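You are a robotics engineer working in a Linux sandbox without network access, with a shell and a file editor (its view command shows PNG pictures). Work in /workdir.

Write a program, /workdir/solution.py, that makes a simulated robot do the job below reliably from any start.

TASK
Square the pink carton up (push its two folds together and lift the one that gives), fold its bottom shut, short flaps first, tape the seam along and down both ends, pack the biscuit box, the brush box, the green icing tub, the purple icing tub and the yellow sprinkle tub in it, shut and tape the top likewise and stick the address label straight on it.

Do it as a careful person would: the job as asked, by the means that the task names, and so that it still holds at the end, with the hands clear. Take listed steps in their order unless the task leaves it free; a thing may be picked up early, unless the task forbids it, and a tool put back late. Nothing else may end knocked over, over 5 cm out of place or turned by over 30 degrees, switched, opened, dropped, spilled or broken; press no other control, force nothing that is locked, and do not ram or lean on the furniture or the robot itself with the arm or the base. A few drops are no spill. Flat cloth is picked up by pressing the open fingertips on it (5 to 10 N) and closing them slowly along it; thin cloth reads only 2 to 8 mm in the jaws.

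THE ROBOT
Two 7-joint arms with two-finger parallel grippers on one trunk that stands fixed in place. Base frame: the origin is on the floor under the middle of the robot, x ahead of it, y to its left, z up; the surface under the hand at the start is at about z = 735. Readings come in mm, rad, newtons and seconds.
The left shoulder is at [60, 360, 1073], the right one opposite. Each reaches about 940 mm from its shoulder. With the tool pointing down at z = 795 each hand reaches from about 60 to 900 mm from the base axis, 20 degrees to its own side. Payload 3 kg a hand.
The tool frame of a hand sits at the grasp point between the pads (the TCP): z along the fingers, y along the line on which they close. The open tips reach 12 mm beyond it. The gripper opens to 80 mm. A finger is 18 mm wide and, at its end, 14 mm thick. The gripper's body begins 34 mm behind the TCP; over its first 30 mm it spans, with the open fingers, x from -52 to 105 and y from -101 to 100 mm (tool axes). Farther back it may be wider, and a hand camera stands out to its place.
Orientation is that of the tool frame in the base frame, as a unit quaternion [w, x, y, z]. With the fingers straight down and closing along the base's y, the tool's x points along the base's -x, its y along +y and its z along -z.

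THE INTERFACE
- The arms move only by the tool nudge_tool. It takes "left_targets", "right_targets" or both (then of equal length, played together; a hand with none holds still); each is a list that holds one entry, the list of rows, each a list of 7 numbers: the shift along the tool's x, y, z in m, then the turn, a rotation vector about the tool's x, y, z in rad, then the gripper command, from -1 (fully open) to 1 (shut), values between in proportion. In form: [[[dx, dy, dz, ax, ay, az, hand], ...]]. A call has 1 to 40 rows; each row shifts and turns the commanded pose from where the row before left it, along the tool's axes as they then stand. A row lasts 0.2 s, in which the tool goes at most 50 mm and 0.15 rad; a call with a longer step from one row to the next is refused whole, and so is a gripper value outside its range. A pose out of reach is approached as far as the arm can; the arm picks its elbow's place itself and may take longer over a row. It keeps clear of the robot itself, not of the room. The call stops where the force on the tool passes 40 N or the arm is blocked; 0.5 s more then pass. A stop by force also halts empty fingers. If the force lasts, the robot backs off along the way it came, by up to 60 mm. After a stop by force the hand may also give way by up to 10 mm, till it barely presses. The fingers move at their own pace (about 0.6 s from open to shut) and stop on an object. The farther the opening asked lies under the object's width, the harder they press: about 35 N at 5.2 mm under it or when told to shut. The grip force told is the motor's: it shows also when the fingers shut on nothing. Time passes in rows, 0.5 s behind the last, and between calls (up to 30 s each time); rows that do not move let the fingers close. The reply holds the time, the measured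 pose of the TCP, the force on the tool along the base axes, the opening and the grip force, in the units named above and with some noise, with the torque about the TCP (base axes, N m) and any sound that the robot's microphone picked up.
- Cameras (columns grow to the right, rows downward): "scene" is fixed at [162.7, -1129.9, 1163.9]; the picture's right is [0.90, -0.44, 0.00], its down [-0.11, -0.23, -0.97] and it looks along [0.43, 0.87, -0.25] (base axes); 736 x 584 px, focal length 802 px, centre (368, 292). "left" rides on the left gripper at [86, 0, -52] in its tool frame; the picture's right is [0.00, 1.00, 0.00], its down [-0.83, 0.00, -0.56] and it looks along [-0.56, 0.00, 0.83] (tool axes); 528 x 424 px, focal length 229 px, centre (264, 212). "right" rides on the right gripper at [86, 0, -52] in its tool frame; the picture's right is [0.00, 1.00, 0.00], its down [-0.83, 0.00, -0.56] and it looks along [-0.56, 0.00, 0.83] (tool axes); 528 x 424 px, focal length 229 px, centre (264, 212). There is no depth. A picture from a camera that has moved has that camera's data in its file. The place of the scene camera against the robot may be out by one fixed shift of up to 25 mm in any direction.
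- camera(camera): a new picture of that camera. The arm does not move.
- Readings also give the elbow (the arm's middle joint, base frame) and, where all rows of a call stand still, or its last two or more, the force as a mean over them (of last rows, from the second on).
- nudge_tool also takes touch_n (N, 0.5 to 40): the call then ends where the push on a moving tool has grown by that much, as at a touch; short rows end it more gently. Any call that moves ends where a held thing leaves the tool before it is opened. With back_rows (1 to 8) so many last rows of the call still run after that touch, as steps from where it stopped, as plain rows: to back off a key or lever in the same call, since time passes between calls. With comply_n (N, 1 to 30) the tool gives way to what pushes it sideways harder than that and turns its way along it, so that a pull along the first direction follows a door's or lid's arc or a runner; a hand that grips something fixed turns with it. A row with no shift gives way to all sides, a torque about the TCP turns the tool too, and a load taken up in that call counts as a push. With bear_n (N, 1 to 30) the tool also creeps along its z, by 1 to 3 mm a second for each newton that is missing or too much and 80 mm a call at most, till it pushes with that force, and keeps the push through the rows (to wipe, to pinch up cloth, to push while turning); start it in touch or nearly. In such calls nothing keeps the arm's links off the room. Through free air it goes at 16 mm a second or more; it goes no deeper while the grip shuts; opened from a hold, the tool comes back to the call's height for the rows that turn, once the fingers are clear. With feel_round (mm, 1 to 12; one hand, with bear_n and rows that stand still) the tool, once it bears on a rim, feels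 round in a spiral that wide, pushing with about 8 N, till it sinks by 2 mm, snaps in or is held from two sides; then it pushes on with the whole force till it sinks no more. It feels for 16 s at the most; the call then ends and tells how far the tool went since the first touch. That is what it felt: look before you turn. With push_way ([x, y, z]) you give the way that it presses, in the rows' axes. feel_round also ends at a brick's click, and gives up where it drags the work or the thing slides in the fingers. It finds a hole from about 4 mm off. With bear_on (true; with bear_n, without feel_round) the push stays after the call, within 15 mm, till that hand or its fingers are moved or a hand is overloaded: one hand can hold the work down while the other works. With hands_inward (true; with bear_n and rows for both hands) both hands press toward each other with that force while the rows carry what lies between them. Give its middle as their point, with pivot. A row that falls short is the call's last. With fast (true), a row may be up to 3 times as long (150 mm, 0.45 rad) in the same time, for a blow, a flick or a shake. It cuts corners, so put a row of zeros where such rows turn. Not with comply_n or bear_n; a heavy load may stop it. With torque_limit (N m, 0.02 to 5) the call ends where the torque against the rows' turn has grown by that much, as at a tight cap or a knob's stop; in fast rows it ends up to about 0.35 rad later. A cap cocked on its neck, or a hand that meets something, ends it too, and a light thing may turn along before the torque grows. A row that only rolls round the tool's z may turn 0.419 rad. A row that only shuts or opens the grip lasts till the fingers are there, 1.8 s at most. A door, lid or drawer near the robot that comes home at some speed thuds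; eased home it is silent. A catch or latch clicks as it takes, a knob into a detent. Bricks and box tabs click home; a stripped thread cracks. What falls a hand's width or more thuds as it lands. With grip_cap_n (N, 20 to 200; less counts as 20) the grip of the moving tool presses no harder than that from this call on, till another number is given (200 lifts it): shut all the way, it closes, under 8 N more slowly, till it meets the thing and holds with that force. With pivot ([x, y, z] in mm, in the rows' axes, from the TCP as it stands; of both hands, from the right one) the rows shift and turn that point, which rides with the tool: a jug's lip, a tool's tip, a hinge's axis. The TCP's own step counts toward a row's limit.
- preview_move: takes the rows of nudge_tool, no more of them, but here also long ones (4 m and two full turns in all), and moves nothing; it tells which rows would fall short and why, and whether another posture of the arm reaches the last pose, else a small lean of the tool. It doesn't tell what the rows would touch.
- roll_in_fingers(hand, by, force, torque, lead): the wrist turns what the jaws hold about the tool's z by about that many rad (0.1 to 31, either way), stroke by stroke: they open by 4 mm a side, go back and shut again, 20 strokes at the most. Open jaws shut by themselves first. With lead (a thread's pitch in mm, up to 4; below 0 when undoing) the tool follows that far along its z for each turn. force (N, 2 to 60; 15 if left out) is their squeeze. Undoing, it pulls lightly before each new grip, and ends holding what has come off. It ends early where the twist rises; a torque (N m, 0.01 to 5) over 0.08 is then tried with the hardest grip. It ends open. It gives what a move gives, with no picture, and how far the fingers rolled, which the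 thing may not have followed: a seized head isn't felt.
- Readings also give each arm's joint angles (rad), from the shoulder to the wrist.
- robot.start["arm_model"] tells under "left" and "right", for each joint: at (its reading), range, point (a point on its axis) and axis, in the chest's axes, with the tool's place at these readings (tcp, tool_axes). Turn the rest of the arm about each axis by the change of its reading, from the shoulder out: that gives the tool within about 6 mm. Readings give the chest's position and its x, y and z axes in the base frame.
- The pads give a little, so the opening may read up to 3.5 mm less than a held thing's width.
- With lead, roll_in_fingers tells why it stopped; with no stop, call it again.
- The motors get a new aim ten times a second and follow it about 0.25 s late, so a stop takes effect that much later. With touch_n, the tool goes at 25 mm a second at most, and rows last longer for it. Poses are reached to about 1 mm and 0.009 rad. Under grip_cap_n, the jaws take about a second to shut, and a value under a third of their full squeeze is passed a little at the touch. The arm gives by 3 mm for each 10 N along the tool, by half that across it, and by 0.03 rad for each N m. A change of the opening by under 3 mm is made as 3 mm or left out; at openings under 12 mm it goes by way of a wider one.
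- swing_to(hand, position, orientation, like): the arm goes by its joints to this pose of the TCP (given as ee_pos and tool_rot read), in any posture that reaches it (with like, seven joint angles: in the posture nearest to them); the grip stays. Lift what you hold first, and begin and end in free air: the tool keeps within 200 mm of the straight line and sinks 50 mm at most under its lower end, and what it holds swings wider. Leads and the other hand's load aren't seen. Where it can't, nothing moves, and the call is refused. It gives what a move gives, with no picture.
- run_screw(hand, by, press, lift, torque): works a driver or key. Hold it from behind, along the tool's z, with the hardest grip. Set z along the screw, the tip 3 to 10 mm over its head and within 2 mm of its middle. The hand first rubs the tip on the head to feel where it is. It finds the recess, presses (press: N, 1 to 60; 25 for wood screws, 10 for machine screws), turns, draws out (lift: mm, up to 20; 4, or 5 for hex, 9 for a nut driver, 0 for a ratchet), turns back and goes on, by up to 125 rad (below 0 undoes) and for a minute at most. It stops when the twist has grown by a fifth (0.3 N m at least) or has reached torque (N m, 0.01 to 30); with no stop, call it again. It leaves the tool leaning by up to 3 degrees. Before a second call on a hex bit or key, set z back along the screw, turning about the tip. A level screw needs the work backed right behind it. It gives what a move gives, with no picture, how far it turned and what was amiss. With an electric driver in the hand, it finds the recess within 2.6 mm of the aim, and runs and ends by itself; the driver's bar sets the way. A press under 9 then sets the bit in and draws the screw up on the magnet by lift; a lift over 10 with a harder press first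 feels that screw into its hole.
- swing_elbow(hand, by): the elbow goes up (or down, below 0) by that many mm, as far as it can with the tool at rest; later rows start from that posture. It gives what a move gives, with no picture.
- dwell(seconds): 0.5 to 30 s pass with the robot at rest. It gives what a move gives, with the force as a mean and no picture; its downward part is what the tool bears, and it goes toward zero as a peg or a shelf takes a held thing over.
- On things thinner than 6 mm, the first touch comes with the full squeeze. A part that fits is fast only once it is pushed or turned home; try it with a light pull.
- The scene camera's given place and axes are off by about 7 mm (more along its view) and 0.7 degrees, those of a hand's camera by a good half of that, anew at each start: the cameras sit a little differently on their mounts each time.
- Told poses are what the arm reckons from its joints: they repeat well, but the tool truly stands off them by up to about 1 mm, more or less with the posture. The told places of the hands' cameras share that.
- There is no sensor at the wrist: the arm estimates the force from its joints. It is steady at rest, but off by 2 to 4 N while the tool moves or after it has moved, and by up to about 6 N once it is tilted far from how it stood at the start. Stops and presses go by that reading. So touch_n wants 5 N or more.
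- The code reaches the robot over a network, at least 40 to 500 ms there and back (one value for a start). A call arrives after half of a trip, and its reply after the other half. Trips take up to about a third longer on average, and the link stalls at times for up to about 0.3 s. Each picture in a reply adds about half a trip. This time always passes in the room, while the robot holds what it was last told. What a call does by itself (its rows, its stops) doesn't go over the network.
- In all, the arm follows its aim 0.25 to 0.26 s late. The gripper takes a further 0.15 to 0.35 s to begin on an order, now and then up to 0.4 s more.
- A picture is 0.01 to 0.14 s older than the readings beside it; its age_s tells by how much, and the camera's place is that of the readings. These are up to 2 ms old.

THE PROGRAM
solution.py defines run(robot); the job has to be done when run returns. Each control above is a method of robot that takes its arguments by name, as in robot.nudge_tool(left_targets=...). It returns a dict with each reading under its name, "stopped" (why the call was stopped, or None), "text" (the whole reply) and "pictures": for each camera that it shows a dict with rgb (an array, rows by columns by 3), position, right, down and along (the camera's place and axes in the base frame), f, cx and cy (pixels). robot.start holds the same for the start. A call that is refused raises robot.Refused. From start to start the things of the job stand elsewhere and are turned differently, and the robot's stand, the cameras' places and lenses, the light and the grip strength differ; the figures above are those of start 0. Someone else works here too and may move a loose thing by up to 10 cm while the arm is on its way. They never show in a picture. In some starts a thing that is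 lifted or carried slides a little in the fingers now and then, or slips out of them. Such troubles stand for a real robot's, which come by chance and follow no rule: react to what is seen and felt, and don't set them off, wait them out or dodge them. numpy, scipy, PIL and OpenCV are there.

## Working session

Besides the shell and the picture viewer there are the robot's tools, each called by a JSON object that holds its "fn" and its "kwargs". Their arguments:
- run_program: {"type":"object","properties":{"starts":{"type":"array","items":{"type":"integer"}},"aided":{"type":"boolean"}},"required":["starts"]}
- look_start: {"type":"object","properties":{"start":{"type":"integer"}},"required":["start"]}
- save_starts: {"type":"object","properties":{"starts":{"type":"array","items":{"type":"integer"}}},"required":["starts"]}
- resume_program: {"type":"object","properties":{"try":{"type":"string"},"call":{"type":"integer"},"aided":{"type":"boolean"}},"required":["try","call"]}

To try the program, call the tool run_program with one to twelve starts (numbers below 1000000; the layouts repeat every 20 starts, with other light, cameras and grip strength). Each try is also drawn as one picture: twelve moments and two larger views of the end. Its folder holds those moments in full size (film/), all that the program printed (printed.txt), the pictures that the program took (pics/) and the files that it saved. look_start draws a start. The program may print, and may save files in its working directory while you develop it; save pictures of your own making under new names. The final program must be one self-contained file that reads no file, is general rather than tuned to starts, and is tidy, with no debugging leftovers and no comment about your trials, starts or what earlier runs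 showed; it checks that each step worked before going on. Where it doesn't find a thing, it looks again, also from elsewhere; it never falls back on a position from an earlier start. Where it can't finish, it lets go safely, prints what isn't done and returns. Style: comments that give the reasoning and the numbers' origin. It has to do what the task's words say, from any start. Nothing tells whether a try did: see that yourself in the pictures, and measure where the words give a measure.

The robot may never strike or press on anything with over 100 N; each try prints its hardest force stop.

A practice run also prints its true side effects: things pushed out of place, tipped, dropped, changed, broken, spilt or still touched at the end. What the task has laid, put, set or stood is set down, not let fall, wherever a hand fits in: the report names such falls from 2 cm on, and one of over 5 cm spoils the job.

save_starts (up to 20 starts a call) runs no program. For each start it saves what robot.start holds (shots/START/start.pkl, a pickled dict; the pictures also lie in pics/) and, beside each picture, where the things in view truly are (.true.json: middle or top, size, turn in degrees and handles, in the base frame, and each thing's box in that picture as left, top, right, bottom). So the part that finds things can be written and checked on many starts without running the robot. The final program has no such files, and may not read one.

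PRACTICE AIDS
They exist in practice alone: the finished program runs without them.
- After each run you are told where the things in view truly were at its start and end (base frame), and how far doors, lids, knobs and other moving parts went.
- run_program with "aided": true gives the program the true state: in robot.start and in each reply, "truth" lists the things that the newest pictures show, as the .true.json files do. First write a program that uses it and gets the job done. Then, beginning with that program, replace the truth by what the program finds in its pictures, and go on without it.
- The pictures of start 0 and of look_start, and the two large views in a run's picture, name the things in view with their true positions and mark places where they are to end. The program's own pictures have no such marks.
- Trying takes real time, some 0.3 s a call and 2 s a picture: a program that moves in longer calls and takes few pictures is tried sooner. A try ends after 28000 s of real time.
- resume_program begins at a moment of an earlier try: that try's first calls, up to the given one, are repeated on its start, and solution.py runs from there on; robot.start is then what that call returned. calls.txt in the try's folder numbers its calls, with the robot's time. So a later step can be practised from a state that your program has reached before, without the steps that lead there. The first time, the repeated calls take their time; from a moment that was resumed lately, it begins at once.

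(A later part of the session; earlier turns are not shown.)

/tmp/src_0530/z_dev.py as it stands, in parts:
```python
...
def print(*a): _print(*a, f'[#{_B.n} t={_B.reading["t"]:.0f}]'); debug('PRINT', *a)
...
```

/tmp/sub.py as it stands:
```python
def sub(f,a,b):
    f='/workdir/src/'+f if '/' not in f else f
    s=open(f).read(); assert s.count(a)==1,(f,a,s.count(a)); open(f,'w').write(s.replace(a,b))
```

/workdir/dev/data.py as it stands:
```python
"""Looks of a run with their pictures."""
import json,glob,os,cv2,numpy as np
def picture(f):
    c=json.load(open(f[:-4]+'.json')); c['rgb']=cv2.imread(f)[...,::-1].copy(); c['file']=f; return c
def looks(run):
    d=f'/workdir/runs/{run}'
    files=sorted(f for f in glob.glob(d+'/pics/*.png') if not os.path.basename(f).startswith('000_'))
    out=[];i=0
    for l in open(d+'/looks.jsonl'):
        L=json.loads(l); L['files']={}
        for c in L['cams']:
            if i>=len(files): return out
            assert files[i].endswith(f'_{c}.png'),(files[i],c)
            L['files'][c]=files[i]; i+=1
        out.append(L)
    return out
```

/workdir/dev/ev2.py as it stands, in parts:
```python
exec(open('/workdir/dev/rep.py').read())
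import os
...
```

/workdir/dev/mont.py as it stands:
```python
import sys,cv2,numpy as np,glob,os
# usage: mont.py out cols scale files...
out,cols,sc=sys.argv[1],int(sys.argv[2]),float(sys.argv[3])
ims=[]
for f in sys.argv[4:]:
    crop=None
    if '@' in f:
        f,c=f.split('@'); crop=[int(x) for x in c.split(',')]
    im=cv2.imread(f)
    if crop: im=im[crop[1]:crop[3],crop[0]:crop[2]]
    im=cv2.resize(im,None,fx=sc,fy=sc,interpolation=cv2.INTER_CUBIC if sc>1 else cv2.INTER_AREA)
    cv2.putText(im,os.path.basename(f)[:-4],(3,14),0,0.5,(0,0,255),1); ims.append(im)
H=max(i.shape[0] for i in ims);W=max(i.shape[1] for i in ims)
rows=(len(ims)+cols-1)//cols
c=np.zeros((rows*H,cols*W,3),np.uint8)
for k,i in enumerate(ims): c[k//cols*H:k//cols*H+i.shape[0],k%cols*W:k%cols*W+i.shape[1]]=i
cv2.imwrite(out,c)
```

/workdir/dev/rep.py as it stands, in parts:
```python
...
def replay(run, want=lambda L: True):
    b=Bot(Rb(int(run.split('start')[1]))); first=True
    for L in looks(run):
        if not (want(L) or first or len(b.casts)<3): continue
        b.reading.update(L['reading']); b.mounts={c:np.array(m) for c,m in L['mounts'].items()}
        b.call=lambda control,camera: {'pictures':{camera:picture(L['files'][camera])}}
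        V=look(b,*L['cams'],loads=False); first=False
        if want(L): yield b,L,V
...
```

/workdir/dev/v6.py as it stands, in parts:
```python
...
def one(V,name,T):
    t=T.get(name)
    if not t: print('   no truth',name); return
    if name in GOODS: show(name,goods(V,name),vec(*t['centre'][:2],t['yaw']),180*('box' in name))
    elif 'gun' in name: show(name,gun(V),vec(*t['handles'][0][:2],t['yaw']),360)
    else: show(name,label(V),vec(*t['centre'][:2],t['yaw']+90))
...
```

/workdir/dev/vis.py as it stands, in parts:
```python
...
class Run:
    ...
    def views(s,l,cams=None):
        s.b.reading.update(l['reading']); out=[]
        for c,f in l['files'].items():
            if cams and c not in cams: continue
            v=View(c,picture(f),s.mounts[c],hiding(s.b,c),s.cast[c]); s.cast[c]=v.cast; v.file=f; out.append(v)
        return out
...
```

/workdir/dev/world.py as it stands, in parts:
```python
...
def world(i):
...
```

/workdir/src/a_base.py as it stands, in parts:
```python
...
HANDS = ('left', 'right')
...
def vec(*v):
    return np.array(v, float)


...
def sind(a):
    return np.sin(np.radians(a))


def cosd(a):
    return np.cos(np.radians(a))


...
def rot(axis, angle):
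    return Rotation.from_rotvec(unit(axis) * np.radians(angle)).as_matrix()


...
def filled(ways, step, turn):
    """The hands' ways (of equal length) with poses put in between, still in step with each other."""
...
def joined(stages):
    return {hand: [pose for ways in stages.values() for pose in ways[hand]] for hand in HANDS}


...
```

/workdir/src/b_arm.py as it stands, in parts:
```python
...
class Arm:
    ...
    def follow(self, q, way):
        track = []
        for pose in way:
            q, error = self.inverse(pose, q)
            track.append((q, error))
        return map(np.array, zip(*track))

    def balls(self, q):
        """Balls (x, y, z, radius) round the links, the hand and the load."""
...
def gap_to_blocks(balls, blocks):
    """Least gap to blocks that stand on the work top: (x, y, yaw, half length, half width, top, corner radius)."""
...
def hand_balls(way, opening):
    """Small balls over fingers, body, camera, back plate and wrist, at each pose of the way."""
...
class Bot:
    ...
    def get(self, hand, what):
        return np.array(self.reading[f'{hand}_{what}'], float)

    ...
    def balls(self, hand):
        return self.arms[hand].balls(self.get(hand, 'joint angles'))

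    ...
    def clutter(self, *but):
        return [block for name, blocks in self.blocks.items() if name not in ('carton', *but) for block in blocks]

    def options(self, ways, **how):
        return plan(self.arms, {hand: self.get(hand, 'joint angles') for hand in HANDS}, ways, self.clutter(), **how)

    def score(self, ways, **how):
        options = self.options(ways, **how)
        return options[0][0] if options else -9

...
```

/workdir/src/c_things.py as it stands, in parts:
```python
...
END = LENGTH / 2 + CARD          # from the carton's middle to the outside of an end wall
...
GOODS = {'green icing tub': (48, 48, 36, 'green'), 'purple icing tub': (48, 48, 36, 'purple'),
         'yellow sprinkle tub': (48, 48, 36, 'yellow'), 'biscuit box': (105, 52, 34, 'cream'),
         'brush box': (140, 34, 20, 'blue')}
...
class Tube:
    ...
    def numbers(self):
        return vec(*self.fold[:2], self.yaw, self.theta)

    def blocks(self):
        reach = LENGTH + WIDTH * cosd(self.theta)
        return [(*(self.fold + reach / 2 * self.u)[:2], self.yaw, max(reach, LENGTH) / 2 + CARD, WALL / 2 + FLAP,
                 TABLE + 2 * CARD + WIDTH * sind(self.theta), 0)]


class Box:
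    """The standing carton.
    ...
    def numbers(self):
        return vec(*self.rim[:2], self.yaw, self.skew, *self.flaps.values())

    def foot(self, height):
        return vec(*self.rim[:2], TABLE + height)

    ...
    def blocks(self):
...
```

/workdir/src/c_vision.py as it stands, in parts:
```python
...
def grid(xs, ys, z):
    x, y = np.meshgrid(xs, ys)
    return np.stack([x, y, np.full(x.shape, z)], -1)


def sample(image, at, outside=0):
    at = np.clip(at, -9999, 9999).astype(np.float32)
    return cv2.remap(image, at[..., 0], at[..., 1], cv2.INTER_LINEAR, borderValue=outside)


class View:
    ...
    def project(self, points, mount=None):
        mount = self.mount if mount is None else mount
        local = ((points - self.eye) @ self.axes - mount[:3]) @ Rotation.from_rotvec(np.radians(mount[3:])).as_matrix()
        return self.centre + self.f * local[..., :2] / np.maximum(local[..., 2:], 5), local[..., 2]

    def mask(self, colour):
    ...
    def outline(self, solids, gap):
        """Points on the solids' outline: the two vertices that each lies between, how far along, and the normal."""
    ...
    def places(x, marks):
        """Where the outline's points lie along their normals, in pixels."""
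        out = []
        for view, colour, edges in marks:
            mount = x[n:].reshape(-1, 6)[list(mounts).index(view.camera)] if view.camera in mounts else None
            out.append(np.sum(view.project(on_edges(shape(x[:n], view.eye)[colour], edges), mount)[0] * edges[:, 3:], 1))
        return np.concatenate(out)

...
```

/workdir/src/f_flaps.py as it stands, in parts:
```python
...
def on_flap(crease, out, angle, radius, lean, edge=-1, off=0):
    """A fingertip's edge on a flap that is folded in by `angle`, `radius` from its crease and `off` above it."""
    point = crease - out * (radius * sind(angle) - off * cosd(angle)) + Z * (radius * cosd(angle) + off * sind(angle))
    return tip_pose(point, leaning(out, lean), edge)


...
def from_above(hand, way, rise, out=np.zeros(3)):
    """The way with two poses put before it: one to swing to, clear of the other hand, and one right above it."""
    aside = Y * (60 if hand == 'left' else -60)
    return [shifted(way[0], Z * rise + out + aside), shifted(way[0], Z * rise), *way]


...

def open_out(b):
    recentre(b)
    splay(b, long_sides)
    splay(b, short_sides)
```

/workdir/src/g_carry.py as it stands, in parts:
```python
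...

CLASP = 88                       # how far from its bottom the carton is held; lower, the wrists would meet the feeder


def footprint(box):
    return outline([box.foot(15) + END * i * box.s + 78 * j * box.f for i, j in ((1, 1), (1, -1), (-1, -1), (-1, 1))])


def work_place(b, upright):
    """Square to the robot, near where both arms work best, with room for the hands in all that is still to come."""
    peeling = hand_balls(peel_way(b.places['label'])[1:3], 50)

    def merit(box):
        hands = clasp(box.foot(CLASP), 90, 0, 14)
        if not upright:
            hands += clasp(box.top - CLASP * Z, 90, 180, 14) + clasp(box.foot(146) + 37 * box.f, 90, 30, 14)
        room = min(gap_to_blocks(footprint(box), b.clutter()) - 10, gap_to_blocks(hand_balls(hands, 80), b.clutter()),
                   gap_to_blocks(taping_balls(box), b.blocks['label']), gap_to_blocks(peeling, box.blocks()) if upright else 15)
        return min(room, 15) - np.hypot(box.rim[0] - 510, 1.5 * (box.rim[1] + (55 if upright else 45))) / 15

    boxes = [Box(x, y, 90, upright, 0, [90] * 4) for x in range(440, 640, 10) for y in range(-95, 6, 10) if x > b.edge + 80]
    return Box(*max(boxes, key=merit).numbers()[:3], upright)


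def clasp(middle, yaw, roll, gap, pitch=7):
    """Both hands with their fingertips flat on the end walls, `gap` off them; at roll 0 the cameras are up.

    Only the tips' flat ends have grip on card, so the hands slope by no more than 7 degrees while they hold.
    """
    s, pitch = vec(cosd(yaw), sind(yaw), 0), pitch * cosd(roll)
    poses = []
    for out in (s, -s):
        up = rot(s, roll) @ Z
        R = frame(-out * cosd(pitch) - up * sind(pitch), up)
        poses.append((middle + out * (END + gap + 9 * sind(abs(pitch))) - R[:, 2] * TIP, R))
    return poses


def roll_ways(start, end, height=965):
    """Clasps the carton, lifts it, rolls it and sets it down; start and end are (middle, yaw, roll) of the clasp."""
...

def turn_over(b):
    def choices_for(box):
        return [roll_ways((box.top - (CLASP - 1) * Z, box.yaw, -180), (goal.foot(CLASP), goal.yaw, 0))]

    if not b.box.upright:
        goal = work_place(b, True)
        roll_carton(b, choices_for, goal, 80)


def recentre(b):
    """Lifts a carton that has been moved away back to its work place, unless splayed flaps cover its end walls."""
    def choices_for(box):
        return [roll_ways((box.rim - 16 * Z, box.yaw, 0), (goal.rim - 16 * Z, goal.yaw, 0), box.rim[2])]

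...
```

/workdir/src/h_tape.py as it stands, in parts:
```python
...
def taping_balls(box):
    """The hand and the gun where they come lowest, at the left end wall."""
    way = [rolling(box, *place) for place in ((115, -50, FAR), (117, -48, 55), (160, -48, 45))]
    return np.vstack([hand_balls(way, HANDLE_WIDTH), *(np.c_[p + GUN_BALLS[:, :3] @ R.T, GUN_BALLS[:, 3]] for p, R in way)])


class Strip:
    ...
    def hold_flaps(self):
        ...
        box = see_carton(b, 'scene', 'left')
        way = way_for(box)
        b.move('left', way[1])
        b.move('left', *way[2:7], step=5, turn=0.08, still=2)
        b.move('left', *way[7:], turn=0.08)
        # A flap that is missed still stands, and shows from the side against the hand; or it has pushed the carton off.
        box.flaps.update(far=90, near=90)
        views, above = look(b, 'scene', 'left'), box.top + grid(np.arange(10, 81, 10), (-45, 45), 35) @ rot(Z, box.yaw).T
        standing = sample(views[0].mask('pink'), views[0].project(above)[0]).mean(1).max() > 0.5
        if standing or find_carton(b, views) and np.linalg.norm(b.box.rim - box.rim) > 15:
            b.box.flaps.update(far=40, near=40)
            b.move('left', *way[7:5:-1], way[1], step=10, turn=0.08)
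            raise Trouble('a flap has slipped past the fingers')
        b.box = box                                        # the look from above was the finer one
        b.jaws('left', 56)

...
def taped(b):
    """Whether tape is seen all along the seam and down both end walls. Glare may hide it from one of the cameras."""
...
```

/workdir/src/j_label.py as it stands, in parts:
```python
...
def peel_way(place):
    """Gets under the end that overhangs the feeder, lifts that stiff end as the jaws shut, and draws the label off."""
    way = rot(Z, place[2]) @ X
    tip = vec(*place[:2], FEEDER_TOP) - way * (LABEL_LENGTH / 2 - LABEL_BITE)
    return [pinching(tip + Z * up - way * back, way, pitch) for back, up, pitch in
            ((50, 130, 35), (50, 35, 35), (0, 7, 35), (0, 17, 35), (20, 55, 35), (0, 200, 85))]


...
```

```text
truly, at the end (base frame, mm): pink carton middle [425.0, -49.0, 861.0], turned -87.0 degrees; biscuit box middle [813.0, 81.0, 752.0], turned 113.0 degrees; pink carton inside top [501.0, -46.0, 906.0], turned -87.0 degrees; brush box middle [711.0, 24.0, 745.0], turned -96.0 degrees; green icing tub middle [657.0, -261.0, 753.0], turned -125.0 degrees; yellow sprinkle tub middle [439.0, 226.0, 753.0], turned 100.0 degrees; address label middle [727.0, 233.0, 810.0], turned -98.0 degrees; pink carton right bottom flap middle [505.0, -117.0, 907.0], turned to 92.4 degrees (shut 90.0, open 0.0); pink carton right wall middle [506.0, -155.0, 861.0], turned to 88.5 degrees (shut 90.0, open 0.0); pink carton front bottom flap middle [463.0, -48.0, 912.0], turned to 90.3 degrees (shut 90.0, open 0.0); pink carton back bottom flap middle [540.0, -48.0, 912.0], turned to 90.4 degrees (shut 90.0, open 0.0); pink carton left bottom flap middle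 [498.0, 21.0, 907.0], turned to 91.2 degrees (shut 90.0, open 0.0); pink carton left wall middle [497.0, 59.0, 861.0], turned to 88.5 degrees (shut 90.0, open 0.0); pink carton back wall middle [578.0, -46.0, 861.0], turned to 91.5 degrees (shut 90.0, open 0.0); pink carton right top flap middle [506.0, -155.0, 777.0], turned to -0.0 degrees (shut 90.0, open 0.0); red tape gun middle [566.0, -400.0, 764.0], turned 9.0 degrees
truly, parts that move: pink carton back bottom flap turns from 90 (shut) to 0 (open) degrees: 0 at the start, -100.2 to 90.4 on the way, 90.4 at the end; pink carton right bottom flap turns from 90 (shut) to 0 (open) degrees: -0 at the start, -0 to 153.7 on the way, 92.4 at the end; pink carton back wall turns from 90 (shut) to 0 (open) degrees: 178 at the start, 45 to 178 on the way, 91.5 at the end; pink carton left top flap turns from 90 (shut) to 0 (open) degrees: 0 at the start, 0 to 0 on the way, -0 at the end; pink carton right wall turns from 90 (shut) to 0 (open) degrees: 2 at the start, 2 to 135 on the way, 88.5 at the end; pink carton front top flap turns from 90 (shut) to 0 (open) degrees: 0 at the start, 0 to 0.9 on the way, 0.3 at the end; pink carton back top flap turns from 90 (shut) to 0 (open) degrees: 0 at the start, -0.3 to 1.5 on the way, 1.4 at the end; pink carton right top flap turns from 90 (shut) to 0 (open) degrees: -0 at the start, -0 to -0 on the way, -0 at the end
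While turning the carton over: stopped in row 8 (right hand): the force on the tool passed its limit at 40 N (the readings are from after the stop); the commanded pose is now the measured one. [#205 t=398]
While turning the carton over: stopped in row 8 (left hand): the force on the tool passed its limit at 40 N (the readings are from after the stop); the commanded pose is now the measured one. [#218 t=427]
While turning the carton over: stopped in row 8 (left hand): the force on the tool passed its limit at 40 N (the readings are from after the stop); the commanded pose is now the measured one. [#231 t=456]
While turning the carton over: stopped in row 8 (left hand): the force on the tool passed its limit at 40 N (the readings are from after the stop); the commanded pose is now the measured one. [#244 t=486]
While turning the carton over: stopped in row 8 (right hand): the force on the tool passed its limit at 40 N (the readings are from after the stop); the commanded pose is now the measured one. [#257 t=515]
While turning the carton over: stopped in row 8 (left hand): the force on the tool passed its limit at 40 N (the readings are from after the stop); the commanded pose is now the measured one. [#270 t=545]
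Not done: turning the carton over, opening its top out, packing the green icing tub, packing the purple icing tub, packing the yellow sprinkle tub, packing the biscuit box, packing the brush box, folding the top shut, taping the top, sticking the label on. [#272 t=550]

start 129: the program ran to its end; ended at 557 s after 276 calls; force stops 6, the hardest at 44 N; side effects: none; picture: runs/077_start129/film.png
truly, at the start (base frame, mm): pink carton middle [492.0, -10.0, 737.0], turned -101.0 degrees; biscuit box middle [481.0, 167.0, 752.0], turned 172.0 degrees; pink carton inside top [448.0, -1.0, 813.0], turned -101.0 degrees; brush box middle [648.0, -118.0, 745.0], turned -92.0 degrees; green icing tub middle [659.0, -236.0, 753.0], turned -72.0 degrees; purple icing tub middle [345.0, 348.0, 753.0], turned 124.0 degrees; yellow sprinkle tub middle [465.0, 302.0, 753.0], turned -63.0 degrees; address label middle [590.0, 283.0, 810.0], turned -53.0 degrees; pink carton back top flap middle [550.0, -174.0, 746.0], turned to 0.0 degrees (shut 90.0, open 0.0); pink carton back wall middle [463.0, -157.0, 746.0], turned to 178.0 degrees (shut 90.0, open 0.0); pink carton right top flap middle [541.0, -203.0, 739.0], turned to -0.0 degrees (shut 90.0, open 0.0); pink carton right wall middle [457.0, -187.0, 739.0], turned to 2.0 degrees (shut 90.0, open 0.0); pink carton back bottom flap middle [376.0, -140.0, 746.0], turned to 0.0 degrees (shut 90.0, open 0.0); pink carton right bottom flap middle [374.0, -170.0, 739.0], turned to -0.0 degrees (shut 90.0, open 0.0); label feeder middle [611.0, 299.0, 772.0], turned -53.0 degrees; pink carton front top flap middle [579.0, -27.0, 737.0], turned to 0.0 degrees (shut 90.0, open 0.0)
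truly, at the end (base frame, mm): pink carton middle [368.0, -98.0, 861.0], turned -86.0 degrees; pink carton inside top [445.0, -93.0, 906.0], turned -86.0 degrees; brush box middle [648.0, -118.0, 745.0], turned -92.0 degrees; green icing tub middle [659.0, -236.0, 753.0], turned -72.0 degrees; purple icing tub middle [345.0, 348.0, 753.0], turned 124.0 degrees; address label middle [590.0, 283.0, 810.0], turned -53.0 degrees; pink carton right bottom flap middle [451.0, -164.0, 906.0], turned to 93.1 degrees (shut 90.0, open 0.0); pink carton right wall middle [452.0, -202.0, 861.0], turned to 88.0 degrees (shut 90.0, open 0.0); pink carton back bottom flap middle [484.0, -96.0, 912.0], turned to 90.4 degrees (shut 90.0, open 0.0); pink carton front bottom flap middle [406.0, -96.0, 912.0], turned to 90.3 degrees (shut 90.0, open 0.0); pink carton back wall middle [522.0, -93.0, 861.0], turned to 92.0 degrees (shut 90.0, open 0.0); pink carton left bottom flap middle [439.0, -27.0, 907.0], turned to 91.9 degrees (shut 90.0, open 0.0); pink carton right top flap middle [452.0, -202.0, 777.0], turned to -0.0 degrees (shut 90.0, open 0.0); red tape gun middle [491.0, -401.0, 764.0], turned 10.0 degrees; label feeder middle [611.0, 299.0, 772.0], turned -53.0 degrees; pink carton left wall middle [438.0, 11.0, 861.0], turned to 88.0 degrees (shut 90.0, open 0.0)
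truly, parts that move: pink carton back top flap turns from 90 (shut) to 0 (open) degrees: 0 at the start, 0 to 1.3 on the way, 1.3 at the end; pink carton back wall turns from 90 (shut) to 0 (open) degrees: 178 at the start, 45 to 178 on the way, 92 at the end; pink carton right top flap turns from 90 (shut) to 0 (open) degrees: -0 at the start, -0 to -0 on the way, -0 at the end; pink carton right wall turns from 90 (shut) to 0 (open) degrees: 2 at the start, 2 to 135 on the way, 88 at the end; pink carton back bottom flap turns from 90 (shut) to 0 (open) degrees: 0 at the start, -100.7 to 90.4 on the way, 90.4 at the end; pink carton right bottom flap turns from 90 (shut) to 0 (open) degrees: -0 at the start, -0 to 154.8 on the way, 93.1 at the end; pink carton front top flap turns from 90 (shut) to 0 (open) degrees: 0 at the start, -0.3 to 0.9 on the way, -0.2 at the end; pink carton left bottom flap turns from 90 (shut) to 0 (open) degrees: 0 at the start, 0 to 152.7 on the way, 91.9 at the end
While turning the carton over: stopped in row 8 (left hand): the force on the tool passed its limit at 40 N (the readings are from after the stop); the commanded pose is now the measured one. [#203 t=394]
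While turning the carton over: stopped in row 8 (left hand): the force on the tool passed its limit at 40 N (the readings are from after the stop); the commanded pose is now the measured one. [#216 t=423]
While turning the carton over: stopped in row 8 (left hand): the force on the tool passed its limit at 40 N (the readings are from after the stop); the commanded pose is now the measured one. [#229 t=453]
While turning the carton over: stopped in row 8 (left hand): the force on the tool passed its limit at 44 N (the readings are from after the stop); the commanded pose is now the measured one. [#242 t=483]
While turning the carton over: stopped in row 8 (left hand): the force on the tool passed its limit at 40 N (the readings are from after the stop); the commanded pose is now the measured one. [#255 t=512]
While turning the carton over: stopped in row 8 (left hand): the force on the tool passed its limit at 40 N (the readings are from after the stop); the commanded pose is now the measured one. [#268 t=542]
Not done: turning the carton over, opening its top out, packing the green icing tub, packing the purple icing tub, packing the yellow sprinkle tub, packing the biscuit box, packing the brush box, folding the top shut, taping the top, sticking the label on. [#270 t=547]
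```

```bash
cd /workdir; grep -B14 -m1 "^PRINT While" runs/077_start120/log.txt | cut -c1-220; echo; grep -B10 -m1 "^PRINT While" runs/077_start124/log.txt | cut -c1-200; echo;  grep -B16 -m1 "^PRINT While" runs/077_start127/log.txt | cut -c1-200; ls runs/077_start120/pics | tail -3;  ls runs/077_start124/pics | sed -n 50,75p | tr '\n' ' '
```

```text
#189 421s put_gun_back<seal R[ 595 -404  885] F[-1 -1  1] w49.9
#190 422s put_gun_back<seal R[ 595 -405 1016] F[-1 -1  0] w49.9
#191 424s ready<rest L[ 479  300 1140] F[0 1 0] w80.0
#192 426s ready<rest R[ 480 -300 1140] F[-2 -3  1] w49.9
   #195 carton [512. -46.  92.  -2.  92.  92.  90.  90.] 0.92/474 err [ 0.1 -0.7 -0.2 -0.1] true [91. 92. 90. 90.] 
   #195 taped True 
===== turning the carton over 195 426.3 cpu 17
   #195 work_place [510. -55.] 
#196 431s ready<roll_carton L[ 480  300 1140] F[0 0 0] w80.0 R[ 480 -300 1140] F[-2 -3  1] w80.0
#197 435s ready<roll_carton L[ 506  127 1022] F[ 3 -3 -5] w80.0
#198 440s ready<roll_carton R[ 517 -220 1023] F[-1 -2 -2] w80.0
   #201 carton [513. -45.  92.  -3.  92.  92.  90.  90.] 0.78/452 err [ 1.2  0.7 -0.1 -0.2] true [91. 92. 90. 90.] 
#202 444s roll_carton<turn_over L[508  92 833] F[ 4 -3 -6] w80.0 R[ 518 -180  834] F[0 0 0] w80.0
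   >> stopped in row 8 (left hand): the force on the tool passed its limit at 40 N (the readings are from after the stop); the commanded pose is now the measured one
PRINT While turning the carton over: stopped in row 8 (left hand): the force on the tool passed its limit at 40 N (the readings are from after the stop); the commanded pose is now the measured one.

#115 221s ready<hold_flaps L[ 485   30 1102] F[ 2 -1  0] w80.0
   #117 carton [489. -45.  93.  -2.  92.  92.  43.  48.] 0.90/393 err [ 1.5  0.4 -0.  -0.1] true [92. 92. 43. 48.] 
#118 222s hold_flaps<lay L[ 479   30 1027] F[ 0 -1 -1] w80.0
#119 228s hold_flaps<lay L[487  30 929] F[ 1  0 12] w79.4
#120 231s hold_flaps<lay L[485  43 927] F[ 0  0 17] w80.0
#123 237s hold_flaps<lay L[ 478   30 1028] F[ 0 -1  0] w80.0
#124 238s lift<withdraw L[ 479   30 1042] F[-1 -1  0] w80.0
   ready score 0.1
#125 240s ready<rest L[ 580  421 1200] F[ 1 -2  0] w80.0
#126 241s lay<seal R[ 500 -264 1226] F[ 3  4 -8] w21.9
PRINT While taping the bottom: a flap has slipped past the fingers.

   >> heard: rip
#174 317s down_left_wall<lay R[456 229 938] F[ 2  8 -6] w22.0
#175 319s cut<down_left_wall R[456 219 954] F[ 0  9 -7] w22.0
#176 321s cut<down_left_wall R[458 200 980] F[-1  6 -6] w22.0
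#177 323s cut<down_left_wall R[ 460  178 1002] F[ 0  4 -4] w22.0
#178 325s cut<down_left_wall R[ 461  166 1012] F[-2  4 -7] w22.0
#179 326s cut<down_left_wall R[ 462  158 1017] F[ 0  6 -7] w22.0
   >> heard: snap
#180 329s down_left_wall<lay R[ 458  207 1012] F[ 0  0 -6] w22.0
#181 331s down_left_wall<lay L[ 581  -57 1029] F[ 0 -1  0] w80.0
   ready score 0.1
#182 335s ready<rest L[ 580  420 1200] F[ 1  0 -1] w80.0
#183 342s down_left_wall<lay R[ 490 -275 1222] F[ 0  1 -6] w22.0
#184 348s ready<put_gun_back R[ 496 -398 1014] F[ 1 -1 -5] w22.0
   #186 held tape gun [ 2.7 -2.5 -0.4] 0.48/43 0.48/43 0.48/43 true [-2.1  0.4  1.9]
   >> the tape gun has slipped out of the hand
PRINT While taping the bottom: the tape gun has slipped out of the hand.
300_left.png
301_right.json
301_right.png
058_right.png 065_scene.json 065_scene.png 066_left.json 066_left.png 067_right.json 067_right.png 072_scene.json 072_scene.png 073_left.json 073_left.png 074_right.json 074_right.png 079_scene.json 079_scene.png 080_left.json 080_left.png 081_right.json 081_right.png 085_scene.json 085_scene.png 086_left.json 086_left.png 087_right.json 087_right.png 098_scene.json 
```

```bash
cd /workdir; cat dev/w11.py; python3 dev/mont.py /tmp/m.png 2 1 runs/077_start124/pics/121_scene.png runs/077_start124/pics/122_left.png 2>&1 | tail -1; ls runs/077_start124/pics | grep -E "^1[12]" | tr '\n' ' '
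```

```text
exec(open('/workdir/dev/world.py').read())
for i in range(20):
    b=world(i); out=[]
    g0=work_place(b,False); b.box=g0; g1=work_place(b,True)
    st=roll_ways((g0.top-75*Z,g0.yaw,-180),(g1.foot(76),g1.yaw,0)); ways=joined(st)
    o=b.options(ways); q=o[0][1]['left']; W=filled(ways,40,0.15)
    tr,err=b.arms['left'].follow(q[None],W['left']); balls=b.arms['left'].balls(tr)[:,0]
    per=[gap_to_blocks(balls[:,k:k+1],b.blocks['label']).min() for k in range(4,11)]
    print(i,g0.rim[:2],g1.rim[:2],'label',b.places['label'],round(o[0][0],2),np.round(per))

113_scene.json 113_scene.png 114_left.json 114_left.png 115_right.json 115_right.png 119_right.json 119_right.png 121_right.json 121_right.png 
```

View /tmp/m.png

```text
The path /tmp/m.png does not exist. Please provide a valid path.
```

```bash
cd /workdir; cat dev/rep.py; ls runs/077_start124/pics | grep png | sed -n 30,60p | tr '\n' ' '; python3 dev/w11.py
```

```text
"""Replays the looks of a run: views(run) yields (look record, views)."""
exec(open('/workdir/dev/world.py').read()); exec(open('/workdir/dev/data.py').read())
def replay(run, want=lambda L: True):
    b=Bot(Rb(int(run.split('start')[1]))); first=True
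    for L in looks(run):
        if not (want(L) or first or len(b.casts)<3): continue
        b.reading.update(L['reading']); b.mounts={c:np.array(m) for c,m in L['mounts'].items()}
        b.call=lambda control,camera: {'pictures':{camera:picture(L['files'][camera])}}
        V=look(b,*L['cams'],loads=False); first=False
        if want(L): yield b,L,V
def tplace(L,name):
    t=L['truth'].get({'tape gun':'red tape gun','label':'address label'}.get(name,name))
    return None if not t else vec(*t.get('handles',[t['centre']])[0][:2],t['yaw']+90*(name=='label'))
def overlay(v,shape,place,colour):
    im=np.clip(v.rgb*150,0,255).astype(np.uint8)[...,::-1].copy(); m=v.mask(colour)
    im2=im.copy(); im2[m>0.5]=(0.5*im2[m>0.5]+(127,0,127)).astype(np.uint8); im2[v.clear<0.5]//=3
    if place is not None:
        for c,s in shape(place,v.eye).items():
            e,at=v.outline(s,3)
            for a in at: cv2.circle(im2,tuple(map(int,a)),1,(0,255,0),-1)
    return np.hstack([im,im2])
073_left.png 074_right.png 079_scene.png 080_left.png 081_right.png 085_scene.png 086_left.png 087_right.png 098_scene.png 099_left.png 100_right.png 113_scene.png 114_left.png 115_right.png 119_right.png 121_right.png 142_scene.png 143_left.png 147_scene.png 148_left.png 155_scene.png 156_left.png 165_scene.png 166_left.png 167_right.png 170_left.png 171_right.png 174_left.png 175_right.png 179_right.png 181_right.png 0 [510. -45.] [510. -55.] label [811. 202.   6.] 0.59 [278. 175. 228. 198. 188. 194. 200.]
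1 [450. -45.] [450. -45.] label [575. 345. -18.] 0.4 [195.  77.  78.  15.   8.  34.  71.]
2 [460.  -5.] [460.  -5.] label [630. 345.   0.] 0.43 [205.  85. 116.  72.  65.  70.  78.]
3 [510. -45.] [510. -55.] label [728. 268.  -9.] 0.59 [233. 116. 156. 120. 109. 108. 111.]
4 [490. -45.] [490. -55.] label [744. 262.  28.] 0.52 [237. 125. 171. 133. 126. 138. 156.]
5 [510. -45.] [510. -55.] label [642. 274.   8.] 0.59 [204.  83.  93.  29.  26.  36.  43.]
6 [440. -85.] [440. -85.] label [560. 237.  23.] 0.38 [195.  75.  75.   8.   2.  23.  40.]
7 [480. -55.] [480. -55.] label [636. 270. -27.] 0.49 [202.  81.  94.  55.  34.  36.  49.]
8 [510. -45.] [510. -55.] label [726. 233.  -8.] 0.59 [234. 119. 159. 123. 112. 111. 108.]
9 [440. -95.] [440. -95.] label [590. 284.  37.] 0.38 [199.  81.  98.  32.  39.  70.  98.]
10 [510. -45.] [510. -55.] label [662. 273.   8.] 0.59 [208.  88. 106.  47.  44.  55.  62.]
11 [570. -45.] [570. -55.] label [695. 291.  -7.] 0.66 [208.  89.  89.  29.  18.  19.  33.]
12 [510. -45.] [510. -55.] label [770. 215.   4.] 0.59 [253. 145. 193. 158. 149. 156. 161.]
13 [470. -25.] [470. -75.] label [711. 234.  26.] 0.46 [226. 114. 158. 122. 114. 125. 130.]
14 [440. -55.] [440. -55.] label [530. 245.   0.] 0.37 [195.  75.  68.  -0.  -9.  -6.  -7.]
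15 [440. -95.] [440. -55.] label [619. 203.  -3.] 0.37 [206.  87. 123.  88.  76.  79.  78.]
16 [510. -45.] [510. -55.] label [665. 294. -12.] 0.59 [208.  86. 102.  55.  41.  44.  59.]
17 [570. -45.] [570. -55.] label [748. 240.  18.] 0.66 [221. 101. 120.  66.  57.  69.  84.]
18 [440. -75.] [440. -75.] label [551. 240. -23.] 0.38 [195.  75.  72.  23.   3.  -4.   7.]
19 [440.  -5.] [440. -55.] label [601. 339.  14.] 0.37 [204.  85. 116.  63.  63.  76.  86.]
```

```bash
cd /workdir; cat > /tmp/hf.py <<'EOF'
exec(open('/workdir/dev/rep.py').read())
import re
def true_box(L,up):
    T=L['truth']; c=T.get('pink carton')
    if not c: return None
    a=vec(cosd(c['yaw']),sind(c['yaw']),0); n=np.cross(Z,a)*(-1 if up else 1); C=vec(*c['centre'])+n*76.5
    return Box(C[0],C[1],c['yaw'],up)
ims=[]
for run in sorted(glob.glob('/workdir/runs/07[57]_*')):
    run=run.split('/')[-1]; k=0
    for b,L,V in replay(run, lambda L: L['kind']=='hold_flaps'):
        up='top' in L['step']; box=true_box(L,up)
        if box is None: print(run,'no truth'); continue
        v=V[0]; above=box.top + grid(np.arange(10, 81, 10), (-45, 45), 35) @ rot(Z, box.yaw).T
        at=v.project(above)[0]; m=sample(v.mask('pink'),at).mean(1)
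        fl=[round(t['now']) for n,t in L['truth'].items() if n.endswith(('back','front')[0]+(' top flap' if up else ' bottom flap')) or n.endswith('front'+(' top flap' if up else ' bottom flap'))]
        print(run,L['n'],up,m.round(2),fl)
        if m.max()>0.3 and k<1:
            k+=1; im=np.clip(v.rgb*150,0,255).astype(np.uint8)[...,::-1].copy(); mk=v.mask('pink')>0.5; im2=im.copy(); im2[mk]=(0,255,0)
            for a in at.reshape(-1,2): cv2.circle(im2,tuple(map(int,a)),1,(255,0,0),-1)
            x,y=at.reshape(-1,2).mean(0).astype(int); ims.append(cv2.resize(np.vstack([i[y-60:y+60,x-90:x+90] for i in (im,im2)]),None,fx=2,fy=2))
cv2.imwrite('/tmp/m.png',np.hstack(ims[:4]))
EOF
python3 /tmp/hf.py
```

```text
075_start100 114 False [0.  0.1] [90, 90]
075_start100 389 True [0.  0.2] [90, 90]
075_start104 151 False [0. 0.] [90, 90]
075_start104 450 True [0.2 0. ] [90, 90]
075_start104 555 True [0. 0.] [90, 90]
075_start107 133 False [0. 1.] [33, 90]
075_start108 121 False [0.  0.1] [90, 90]
075_start111 155 False [0.2 0. ] [90, 90]
075_start111 245 False [0.2 0. ] [90, 90]
075_start111 335 False [0.1 0. ] [90, 90]
075_start111 423 False [0.2 0. ] [90, 90]
075_start112 120 False [0.  0.2] [90, 90]
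075_start113 135 False [0. 1.] [33, 90]
075_start114 115 False [0. 0.] [90, 90]
075_start114 482 True [0. 0.] [90, 90]
075_start116 118 False [0.  0.5] [90, 90]
075_start116 482 True [0.  0.3] [90, 90]
075_start117 156 False [0.  0.8] [90, 90]
077_start118 133 False [0. 0.] [90, 90]
077_start119 134 False [0.1 0.2] [90, 90]
077_start120 122 False [0. 0.] [90, 90]
077_start121 134 False [0. 0.] [90, 90]
077_start122 124 False [0.  0.3] [90, 90]
077_start123 132 False [0.  0.1] [90, 90]
077_start124 122 False [0.1 1. ] [90, 90]
077_start124 175 False [0.  0.8] [90, 90]
077_start124 225 False [0.1 0.8] [90, 90]
077_start124 275 False [0.  0.8] [90, 90]
077_start124 324 False [0. 1.] [90, 90]
077_start124 377 False [0.2 0.8] [90, 90]
077_start125 131 False [0.  0.2] [90, 90]
077_start126 119 False [0. 0.] [90, 90]
077_start127 121 False [0.  0.5] [90, 90]
077_start128 125 False [0. 0.] [90, 90]
077_start129 120 False [0. 0.] [90, 90]
```

View /tmp/m.png

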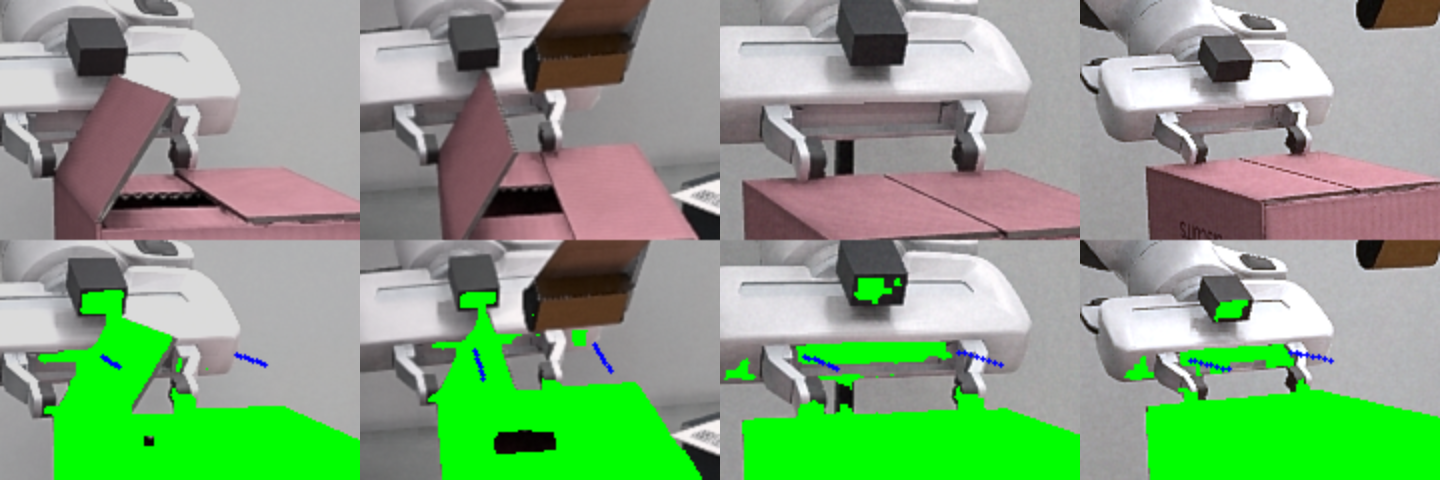

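```bash
cd /workdir; cat > /tmp/hf2.py <<'EOF'
exec(open('/tmp/hf.py').read().split('ims=[]')[0])
for run in sorted(glob.glob('/workdir/runs/07[457]_*')):
    run=run.split('/')[-1]; k=0
    for b,L,V in replay(run, lambda L: L['kind']=='hold_flaps'):
        up='top' in L['step']; box=true_box(L,up)
        if box is None: continue
        v=V[0]; above=box.top + grid(np.arange(-60, 81, 10), (-45, 45), 35) @ rot(Z, box.yaw).T
        at=v.project(above)[0]; s=(sample(v.mask('pink'),at)*sample(v.hsv[...,1].copy(),at))
        top=box.top + grid(np.arange(-60, 61, 10), (-45, 45), 0) @ rot(Z, box.yaw).T
        st=np.median(sample(v.hsv[...,1].copy(),v.project(top)[0]))
        print(run[4:],L['n'],(100*s.mean(1)).round(),(100*np.median(s,1)).round(),round(100*st))
EOF
python3 /tmp/hf2.py | awk '{printf "%s | ", $0; if (NR%2==0) print ""}'
```

```text
start1 130 [0. 5.] [0. 0.] 27 | start1 476 [0. 1.] [0. 0.] 28 | 
start11 164 [0. 1.] [0. 0.] 29 | start15 127 [ 0. 16.] [ 0. 21.] 30 | 
start15 482 [ 0. 16.] [ 0. 17.] 30 | start18 130 [12.  9.] [0. 0.] 29 | 
start18 417 [14. 12.] [8. 0.] 29 | start19 130 [ 1. 14.] [ 0. 21.] 29 | 
start19 441 [ 0. 21.] [ 0. 28.] 29 | start2 115 [0. 0.] [0. 0.] 28 | 
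start2 440 [0. 0.] [0. 0.] 29 | start3 134 [0. 3.] [0. 0.] 28 | 
start3 422 [0. 6.] [0. 0.] 29 | start5 130 [ 0. 11.] [0. 0.] 29 | 
start5 445 [ 0. 16.] [ 0. 27.] 29 | start6 114 [13. 13.] [0. 0.] 28 | 
start6 449 [16. 15.] [27. 15.] 28 | start9 114 [0. 2.] [0. 0.] 27 | 
start9 488 [0. 8.] [0. 0.] 28 | start100 114 [ 0. 15.] [0. 9.] 30 | 
start100 389 [ 0. 17.] [ 0. 29.] 31 | start104 151 [3. 4.] [0. 0.] 29 | 
start104 450 [11. 10.] [0. 0.] 29 | start104 555 [ 9. 10.] [0. 0.] 29 | 
start107 133 [ 0. 31.] [ 0. 31.] 28 | start108 121 [0. 1.] [0. 0.] 28 | 
start111 155 [1. 0.] [0. 0.] 28 | start111 245 [1. 0.] [0. 0.] 28 | 
start111 335 [1. 0.] [0. 0.] 28 | start111 423 [1. 0.] [0. 0.] 28 | 
start112 120 [0. 7.] [0. 0.] 28 | start113 135 [ 9. 33.] [ 0. 32.] 29 | 
start114 115 [0. 4.] [0. 0.] 28 | start114 482 [ 1. 11.] [0. 0.] 28 | 
start116 118 [0. 5.] [0. 2.] 29 | start116 482 [0. 2.] [0. 0.] 29 | 
start117 156 [0. 4.] [0. 0.] 28 | start118 133 [0. 0.] [0. 0.] 29 | 
start119 134 [ 1. 17.] [ 0. 22.] 29 | start120 122 [0. 9.] [0. 0.] 29 | 
start121 134 [0. 0.] [0. 0.] 27 | start122 124 [0. 2.] [0. 0.] 26 | 
start123 132 [ 0. 16.] [ 0. 29.] 29 | start124 122 [ 1. 12.] [ 0. 12.] 25 | 
start124 175 [ 0. 10.] [ 0. 13.] 25 | start124 225 [1. 9.] [ 0. 10.] 24 | 
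start124 275 [0. 7.] [0. 7.] 25 | start124 324 [ 0. 12.] [ 0. 11.] 25 | 
start124 377 [1. 6.] [0. 4.] 24 | start125 131 [ 0. 18.] [ 0. 29.] 30 | 
start126 119 [0. 0.] [0. 0.] 28 | start127 121 [0. 4.] [0. 0.] 27 | 
start128 125 [7. 7.] [0. 0.] 29 | start129 120 [ 9. 13.] [0. 0.] 29 | 
```

```bash
cd /workdir; sed -i 's/np.arange(-60, 81, 10), (-45, 45), 35/np.arange(10, 81, 10), (-45, 45), 35/; s/print(run\[4:\].*/print(run[9:],round(100*s.mean(1).max()))/' /tmp/hf2.py; python3 /tmp/hf2.py | sort -k2 -n | tail -12 | tr '\n' '|'
cat > /tmp/ed3.py <<'EOF'
exec(open('/tmp/sub.py').read())
s=open('/workdir/src/g_carry.py').read()
i=s.index('CLASP = 88'); j=s.index('def clasp(')
s=s[:i]+'''def footprint(box):
    return outline([box.foot(15) + END * i * box.s + 78 * j * box.f for i, j in ((1, 1), (1, -1), (-1, -1), (-1, 1))])


def best_place(b, upright, nearest, hands_for, room_at=lambda box: 15):
    """Square to the robot and near where both arms work best, with 15 mm of room round carton and hands if that can be."""
    def merit(box):
        room = min(gap_to_blocks(footprint(box), b.clutter()) - 10, gap_to_blocks(hand_balls(hands_for(box), 80), b.clutter()))
        return min(room, room_at(box), 15) - np.hypot(box.rim[0] - 510, 1.5 * (box.rim[1] + 45 + 10 * upright)) / 15

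    boxes = [Box(x, y, 90, upright, 0, [90] * 4) for x in range(nearest, 640, 10) for y in range(-95, 6, 10) if x > b.edge + 80]
    return Box(*max(boxes, key=merit).numbers()[:3], upright)


def work_place(b, upright):
    """Where the carton is shut and taped. The arms need it at least 440 mm ahead for that."""
    peeling = hand_balls(peel_way(b.places['label'])[1:3], 50)

    def hands_for(box):
        if upright:
            return clasp(box.rim - 14 * Z, 90, 0, 14)
        return clasp(box.foot(146) + 37 * box.f, 90, 30, 14) + clasp(box.top - 75 * Z, 90, 180, 14)

    def room_at(box):
        return min(gap_to_blocks(taping_balls(box), b.blocks['label']), gap_to_blocks(peeling, box.blocks()) if upright else 15)

    return best_place(b, upright, 440, hands_for, room_at)


'''+s[j:]
open('/workdir/src/g_carry.py','w').write(s)
sub('g_carry.py', '''def turn_over(b):
    def choices_for(box):
        return [roll_ways((box.top - (CLASP - 1) * Z, box.yaw, -180), (goal.foot(CLASP), goal.yaw, 0))]

    if not b.box.upright:
        goal = work_place(b, True)
''', '''def turn_over(b):
    """The clasp begins as low as the cameras, which hang down then, allow. The wrists still end lower than the feeder."""
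    def choices_for(box):
        return [roll_ways((box.top - 75 * Z, box.yaw, -180), (goal.foot(76), goal.yaw, 0))]

    if not b.box.upright:
        goal = best_place(b, True, 390, lambda box: clasp(box.foot(76), 90, 0, 14))
''')
sub('g_carry.py', "roll_ways((box.rim - 16 * Z, box.yaw, 0), (goal.rim - 16 * Z, goal.yaw, 0), box.rim[2])", "roll_ways((box.rim - 14 * Z, box.yaw, 0), (goal.rim - 14 * Z, goal.yaw, 0), box.rim[2])")
sub('f_flaps.py', "def open_out(b):\n    recentre(b)\n", "def open_out(b):\n")
sub('h_tape.py', """        standing = sample(views[0].mask('pink'), views[0].project(above)[0]).mean(1).max() > 0.5
""", """        # The card's saturation is 0.3; the white hand takes on up to half of that from it.
        standing = sample(views[0].mask('pink') * views[0].hsv[..., 1], views[0].project(above)[0]).mean(1).max() > 0.22
""")
EOF
python3 /tmp/ed3.py; cat > dev/w11.py <<'EOF'
exec(open('/workdir/dev/world.py').read())
for i in range(20):
    b=world(i); out=[]
    g0=work_place(b,False); b.box=g0; g1=best_place(b, True, 390, lambda box: clasp(box.foot(76), 90, 0, 14))
    st=roll_ways((g0.top-75*Z,g0.yaw,-180),(g1.foot(76),g1.yaw,0)); ways=joined(st)
    o=b.options(ways); W=filled(ways,40,0.15); per=[]
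    for h in HANDS:
        tr,err=b.arms[h].follow(o[0][1][h][None],W[h]); balls=b.arms[h].balls(tr)[:,0]
        per.append(round(gap_to_blocks(balls[:,:11],b.clutter()).min()))
    sc=[]
    for sides in (long_sides,short_sides):
        w={hand: from_above(hand, [on_flap(crease, out, a, 60, 12, 1) for a in (8, *np.linspace(-10, -118, 10))], 60, 50 * out) for hand, flap, crease, out in sides(g1)}
        sc.append(round(b.score(w),2))
    for n in GOODS: b.blocks.pop(n,None)
    g2=work_place(b,True)
    print(i,g0.rim[:2],g1.rim[:2],g2.rim[:2],'edge',round(b.edge),round(o[0][0],2),per,sc)
EOF
python3 dev/w11.py
```

```text
127 7|117 8|1 9|124 10|124 10|124 10|124 12|124 13|19 13|124 14|107 31|113 33|0 [510. -45.] [510. -15.] [510. -55.] edge 413 0.59 [25, 16] [np.float64(0.31), np.float64(0.55)]
1 [460. -35.] [400. -15.] [450. -45.] edge 297 0.25 [15, 6] [np.float64(0.13), np.float64(0.28)]
2 [500. -45.] [450.   5.] [510. -55.] edge 365 0.4 [29, 6] [np.float64(0.27), np.float64(0.38)]
3 [510. -45.] [490. -15.] [510. -55.] edge 402 0.52 [15, 15] [np.float64(0.3), np.float64(0.49)]
4 [510. -45.] [440.   5.] [490. -55.] edge 358 0.37 [14, 14] [np.float64(0.25), np.float64(0.35)]
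5 [510. -45.] [510. -45.] [510. -55.] edge 428 0.59 [24, 6] [np.float64(0.29), np.float64(0.54)]
6 [440. -45.] [390. -45.] [440. -95.] edge 243 0.22 [12, 11] [np.float64(0.07), np.float64(0.27)]
7 [510. -45.] [480. -55.] [490. -55.] edge 349 0.5 [13, 6] [np.float64(0.2), np.float64(0.43)]
8 [510. -45.] [490. -35.] [510. -55.] edge 365 0.53 [18, 16] [np.float64(0.26), np.float64(0.48)]
9 [440. -95.] [410. -85.] [440. -55.] edge 328 0.3 [16, 6] [np.float64(0.07), np.float64(0.24)]
10 [510. -45.] [510. -55.] [510. -55.] edge 363 0.59 [17, 149] [np.float64(0.27), np.float64(0.53)]
11 [570. -45.] [570. -45.] [570. -55.] edge 484 0.66 [17, 7] [np.float64(0.26), np.float64(0.6)]
12 [510. -45.] [510. -55.] [510. -55.] edge 411 0.59 [17, 78] [np.float64(0.27), np.float64(0.53)]
13 [510. -45.] [460.  -5.] [470. -75.] edge 355 0.43 [36, 17] [np.float64(0.26), np.float64(0.41)]
14 [440. -75.] [400. -85.] [440. -55.] edge 265 0.27 [13, 6] [np.float64(0.06), np.float64(0.24)]
15 [440. -95.] [440. -15.] [440. -55.] edge 339 0.37 [15, 15] [np.float64(0.2), np.float64(0.35)]
16 [510. -45.] [510. -55.] [510. -55.] edge 340 0.59 [15, 113] [np.float64(0.26), np.float64(0.53)]
17 [570. -45.] [570. -15.] [570. -55.] edge 482 0.67 [13, 9] [np.float64(0.3), np.float64(0.62)]
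18 [440. -75.] [440. -75.] [440. -75.] edge 354 0.38 [-4, 6] [np.float64(0.12), np.float64(0.3)]
19 [480. -45.] [440. -15.] [440. -45.] edge 352 0.37 [17, 6] [np.float64(0.2), np.float64(0.35)]
```

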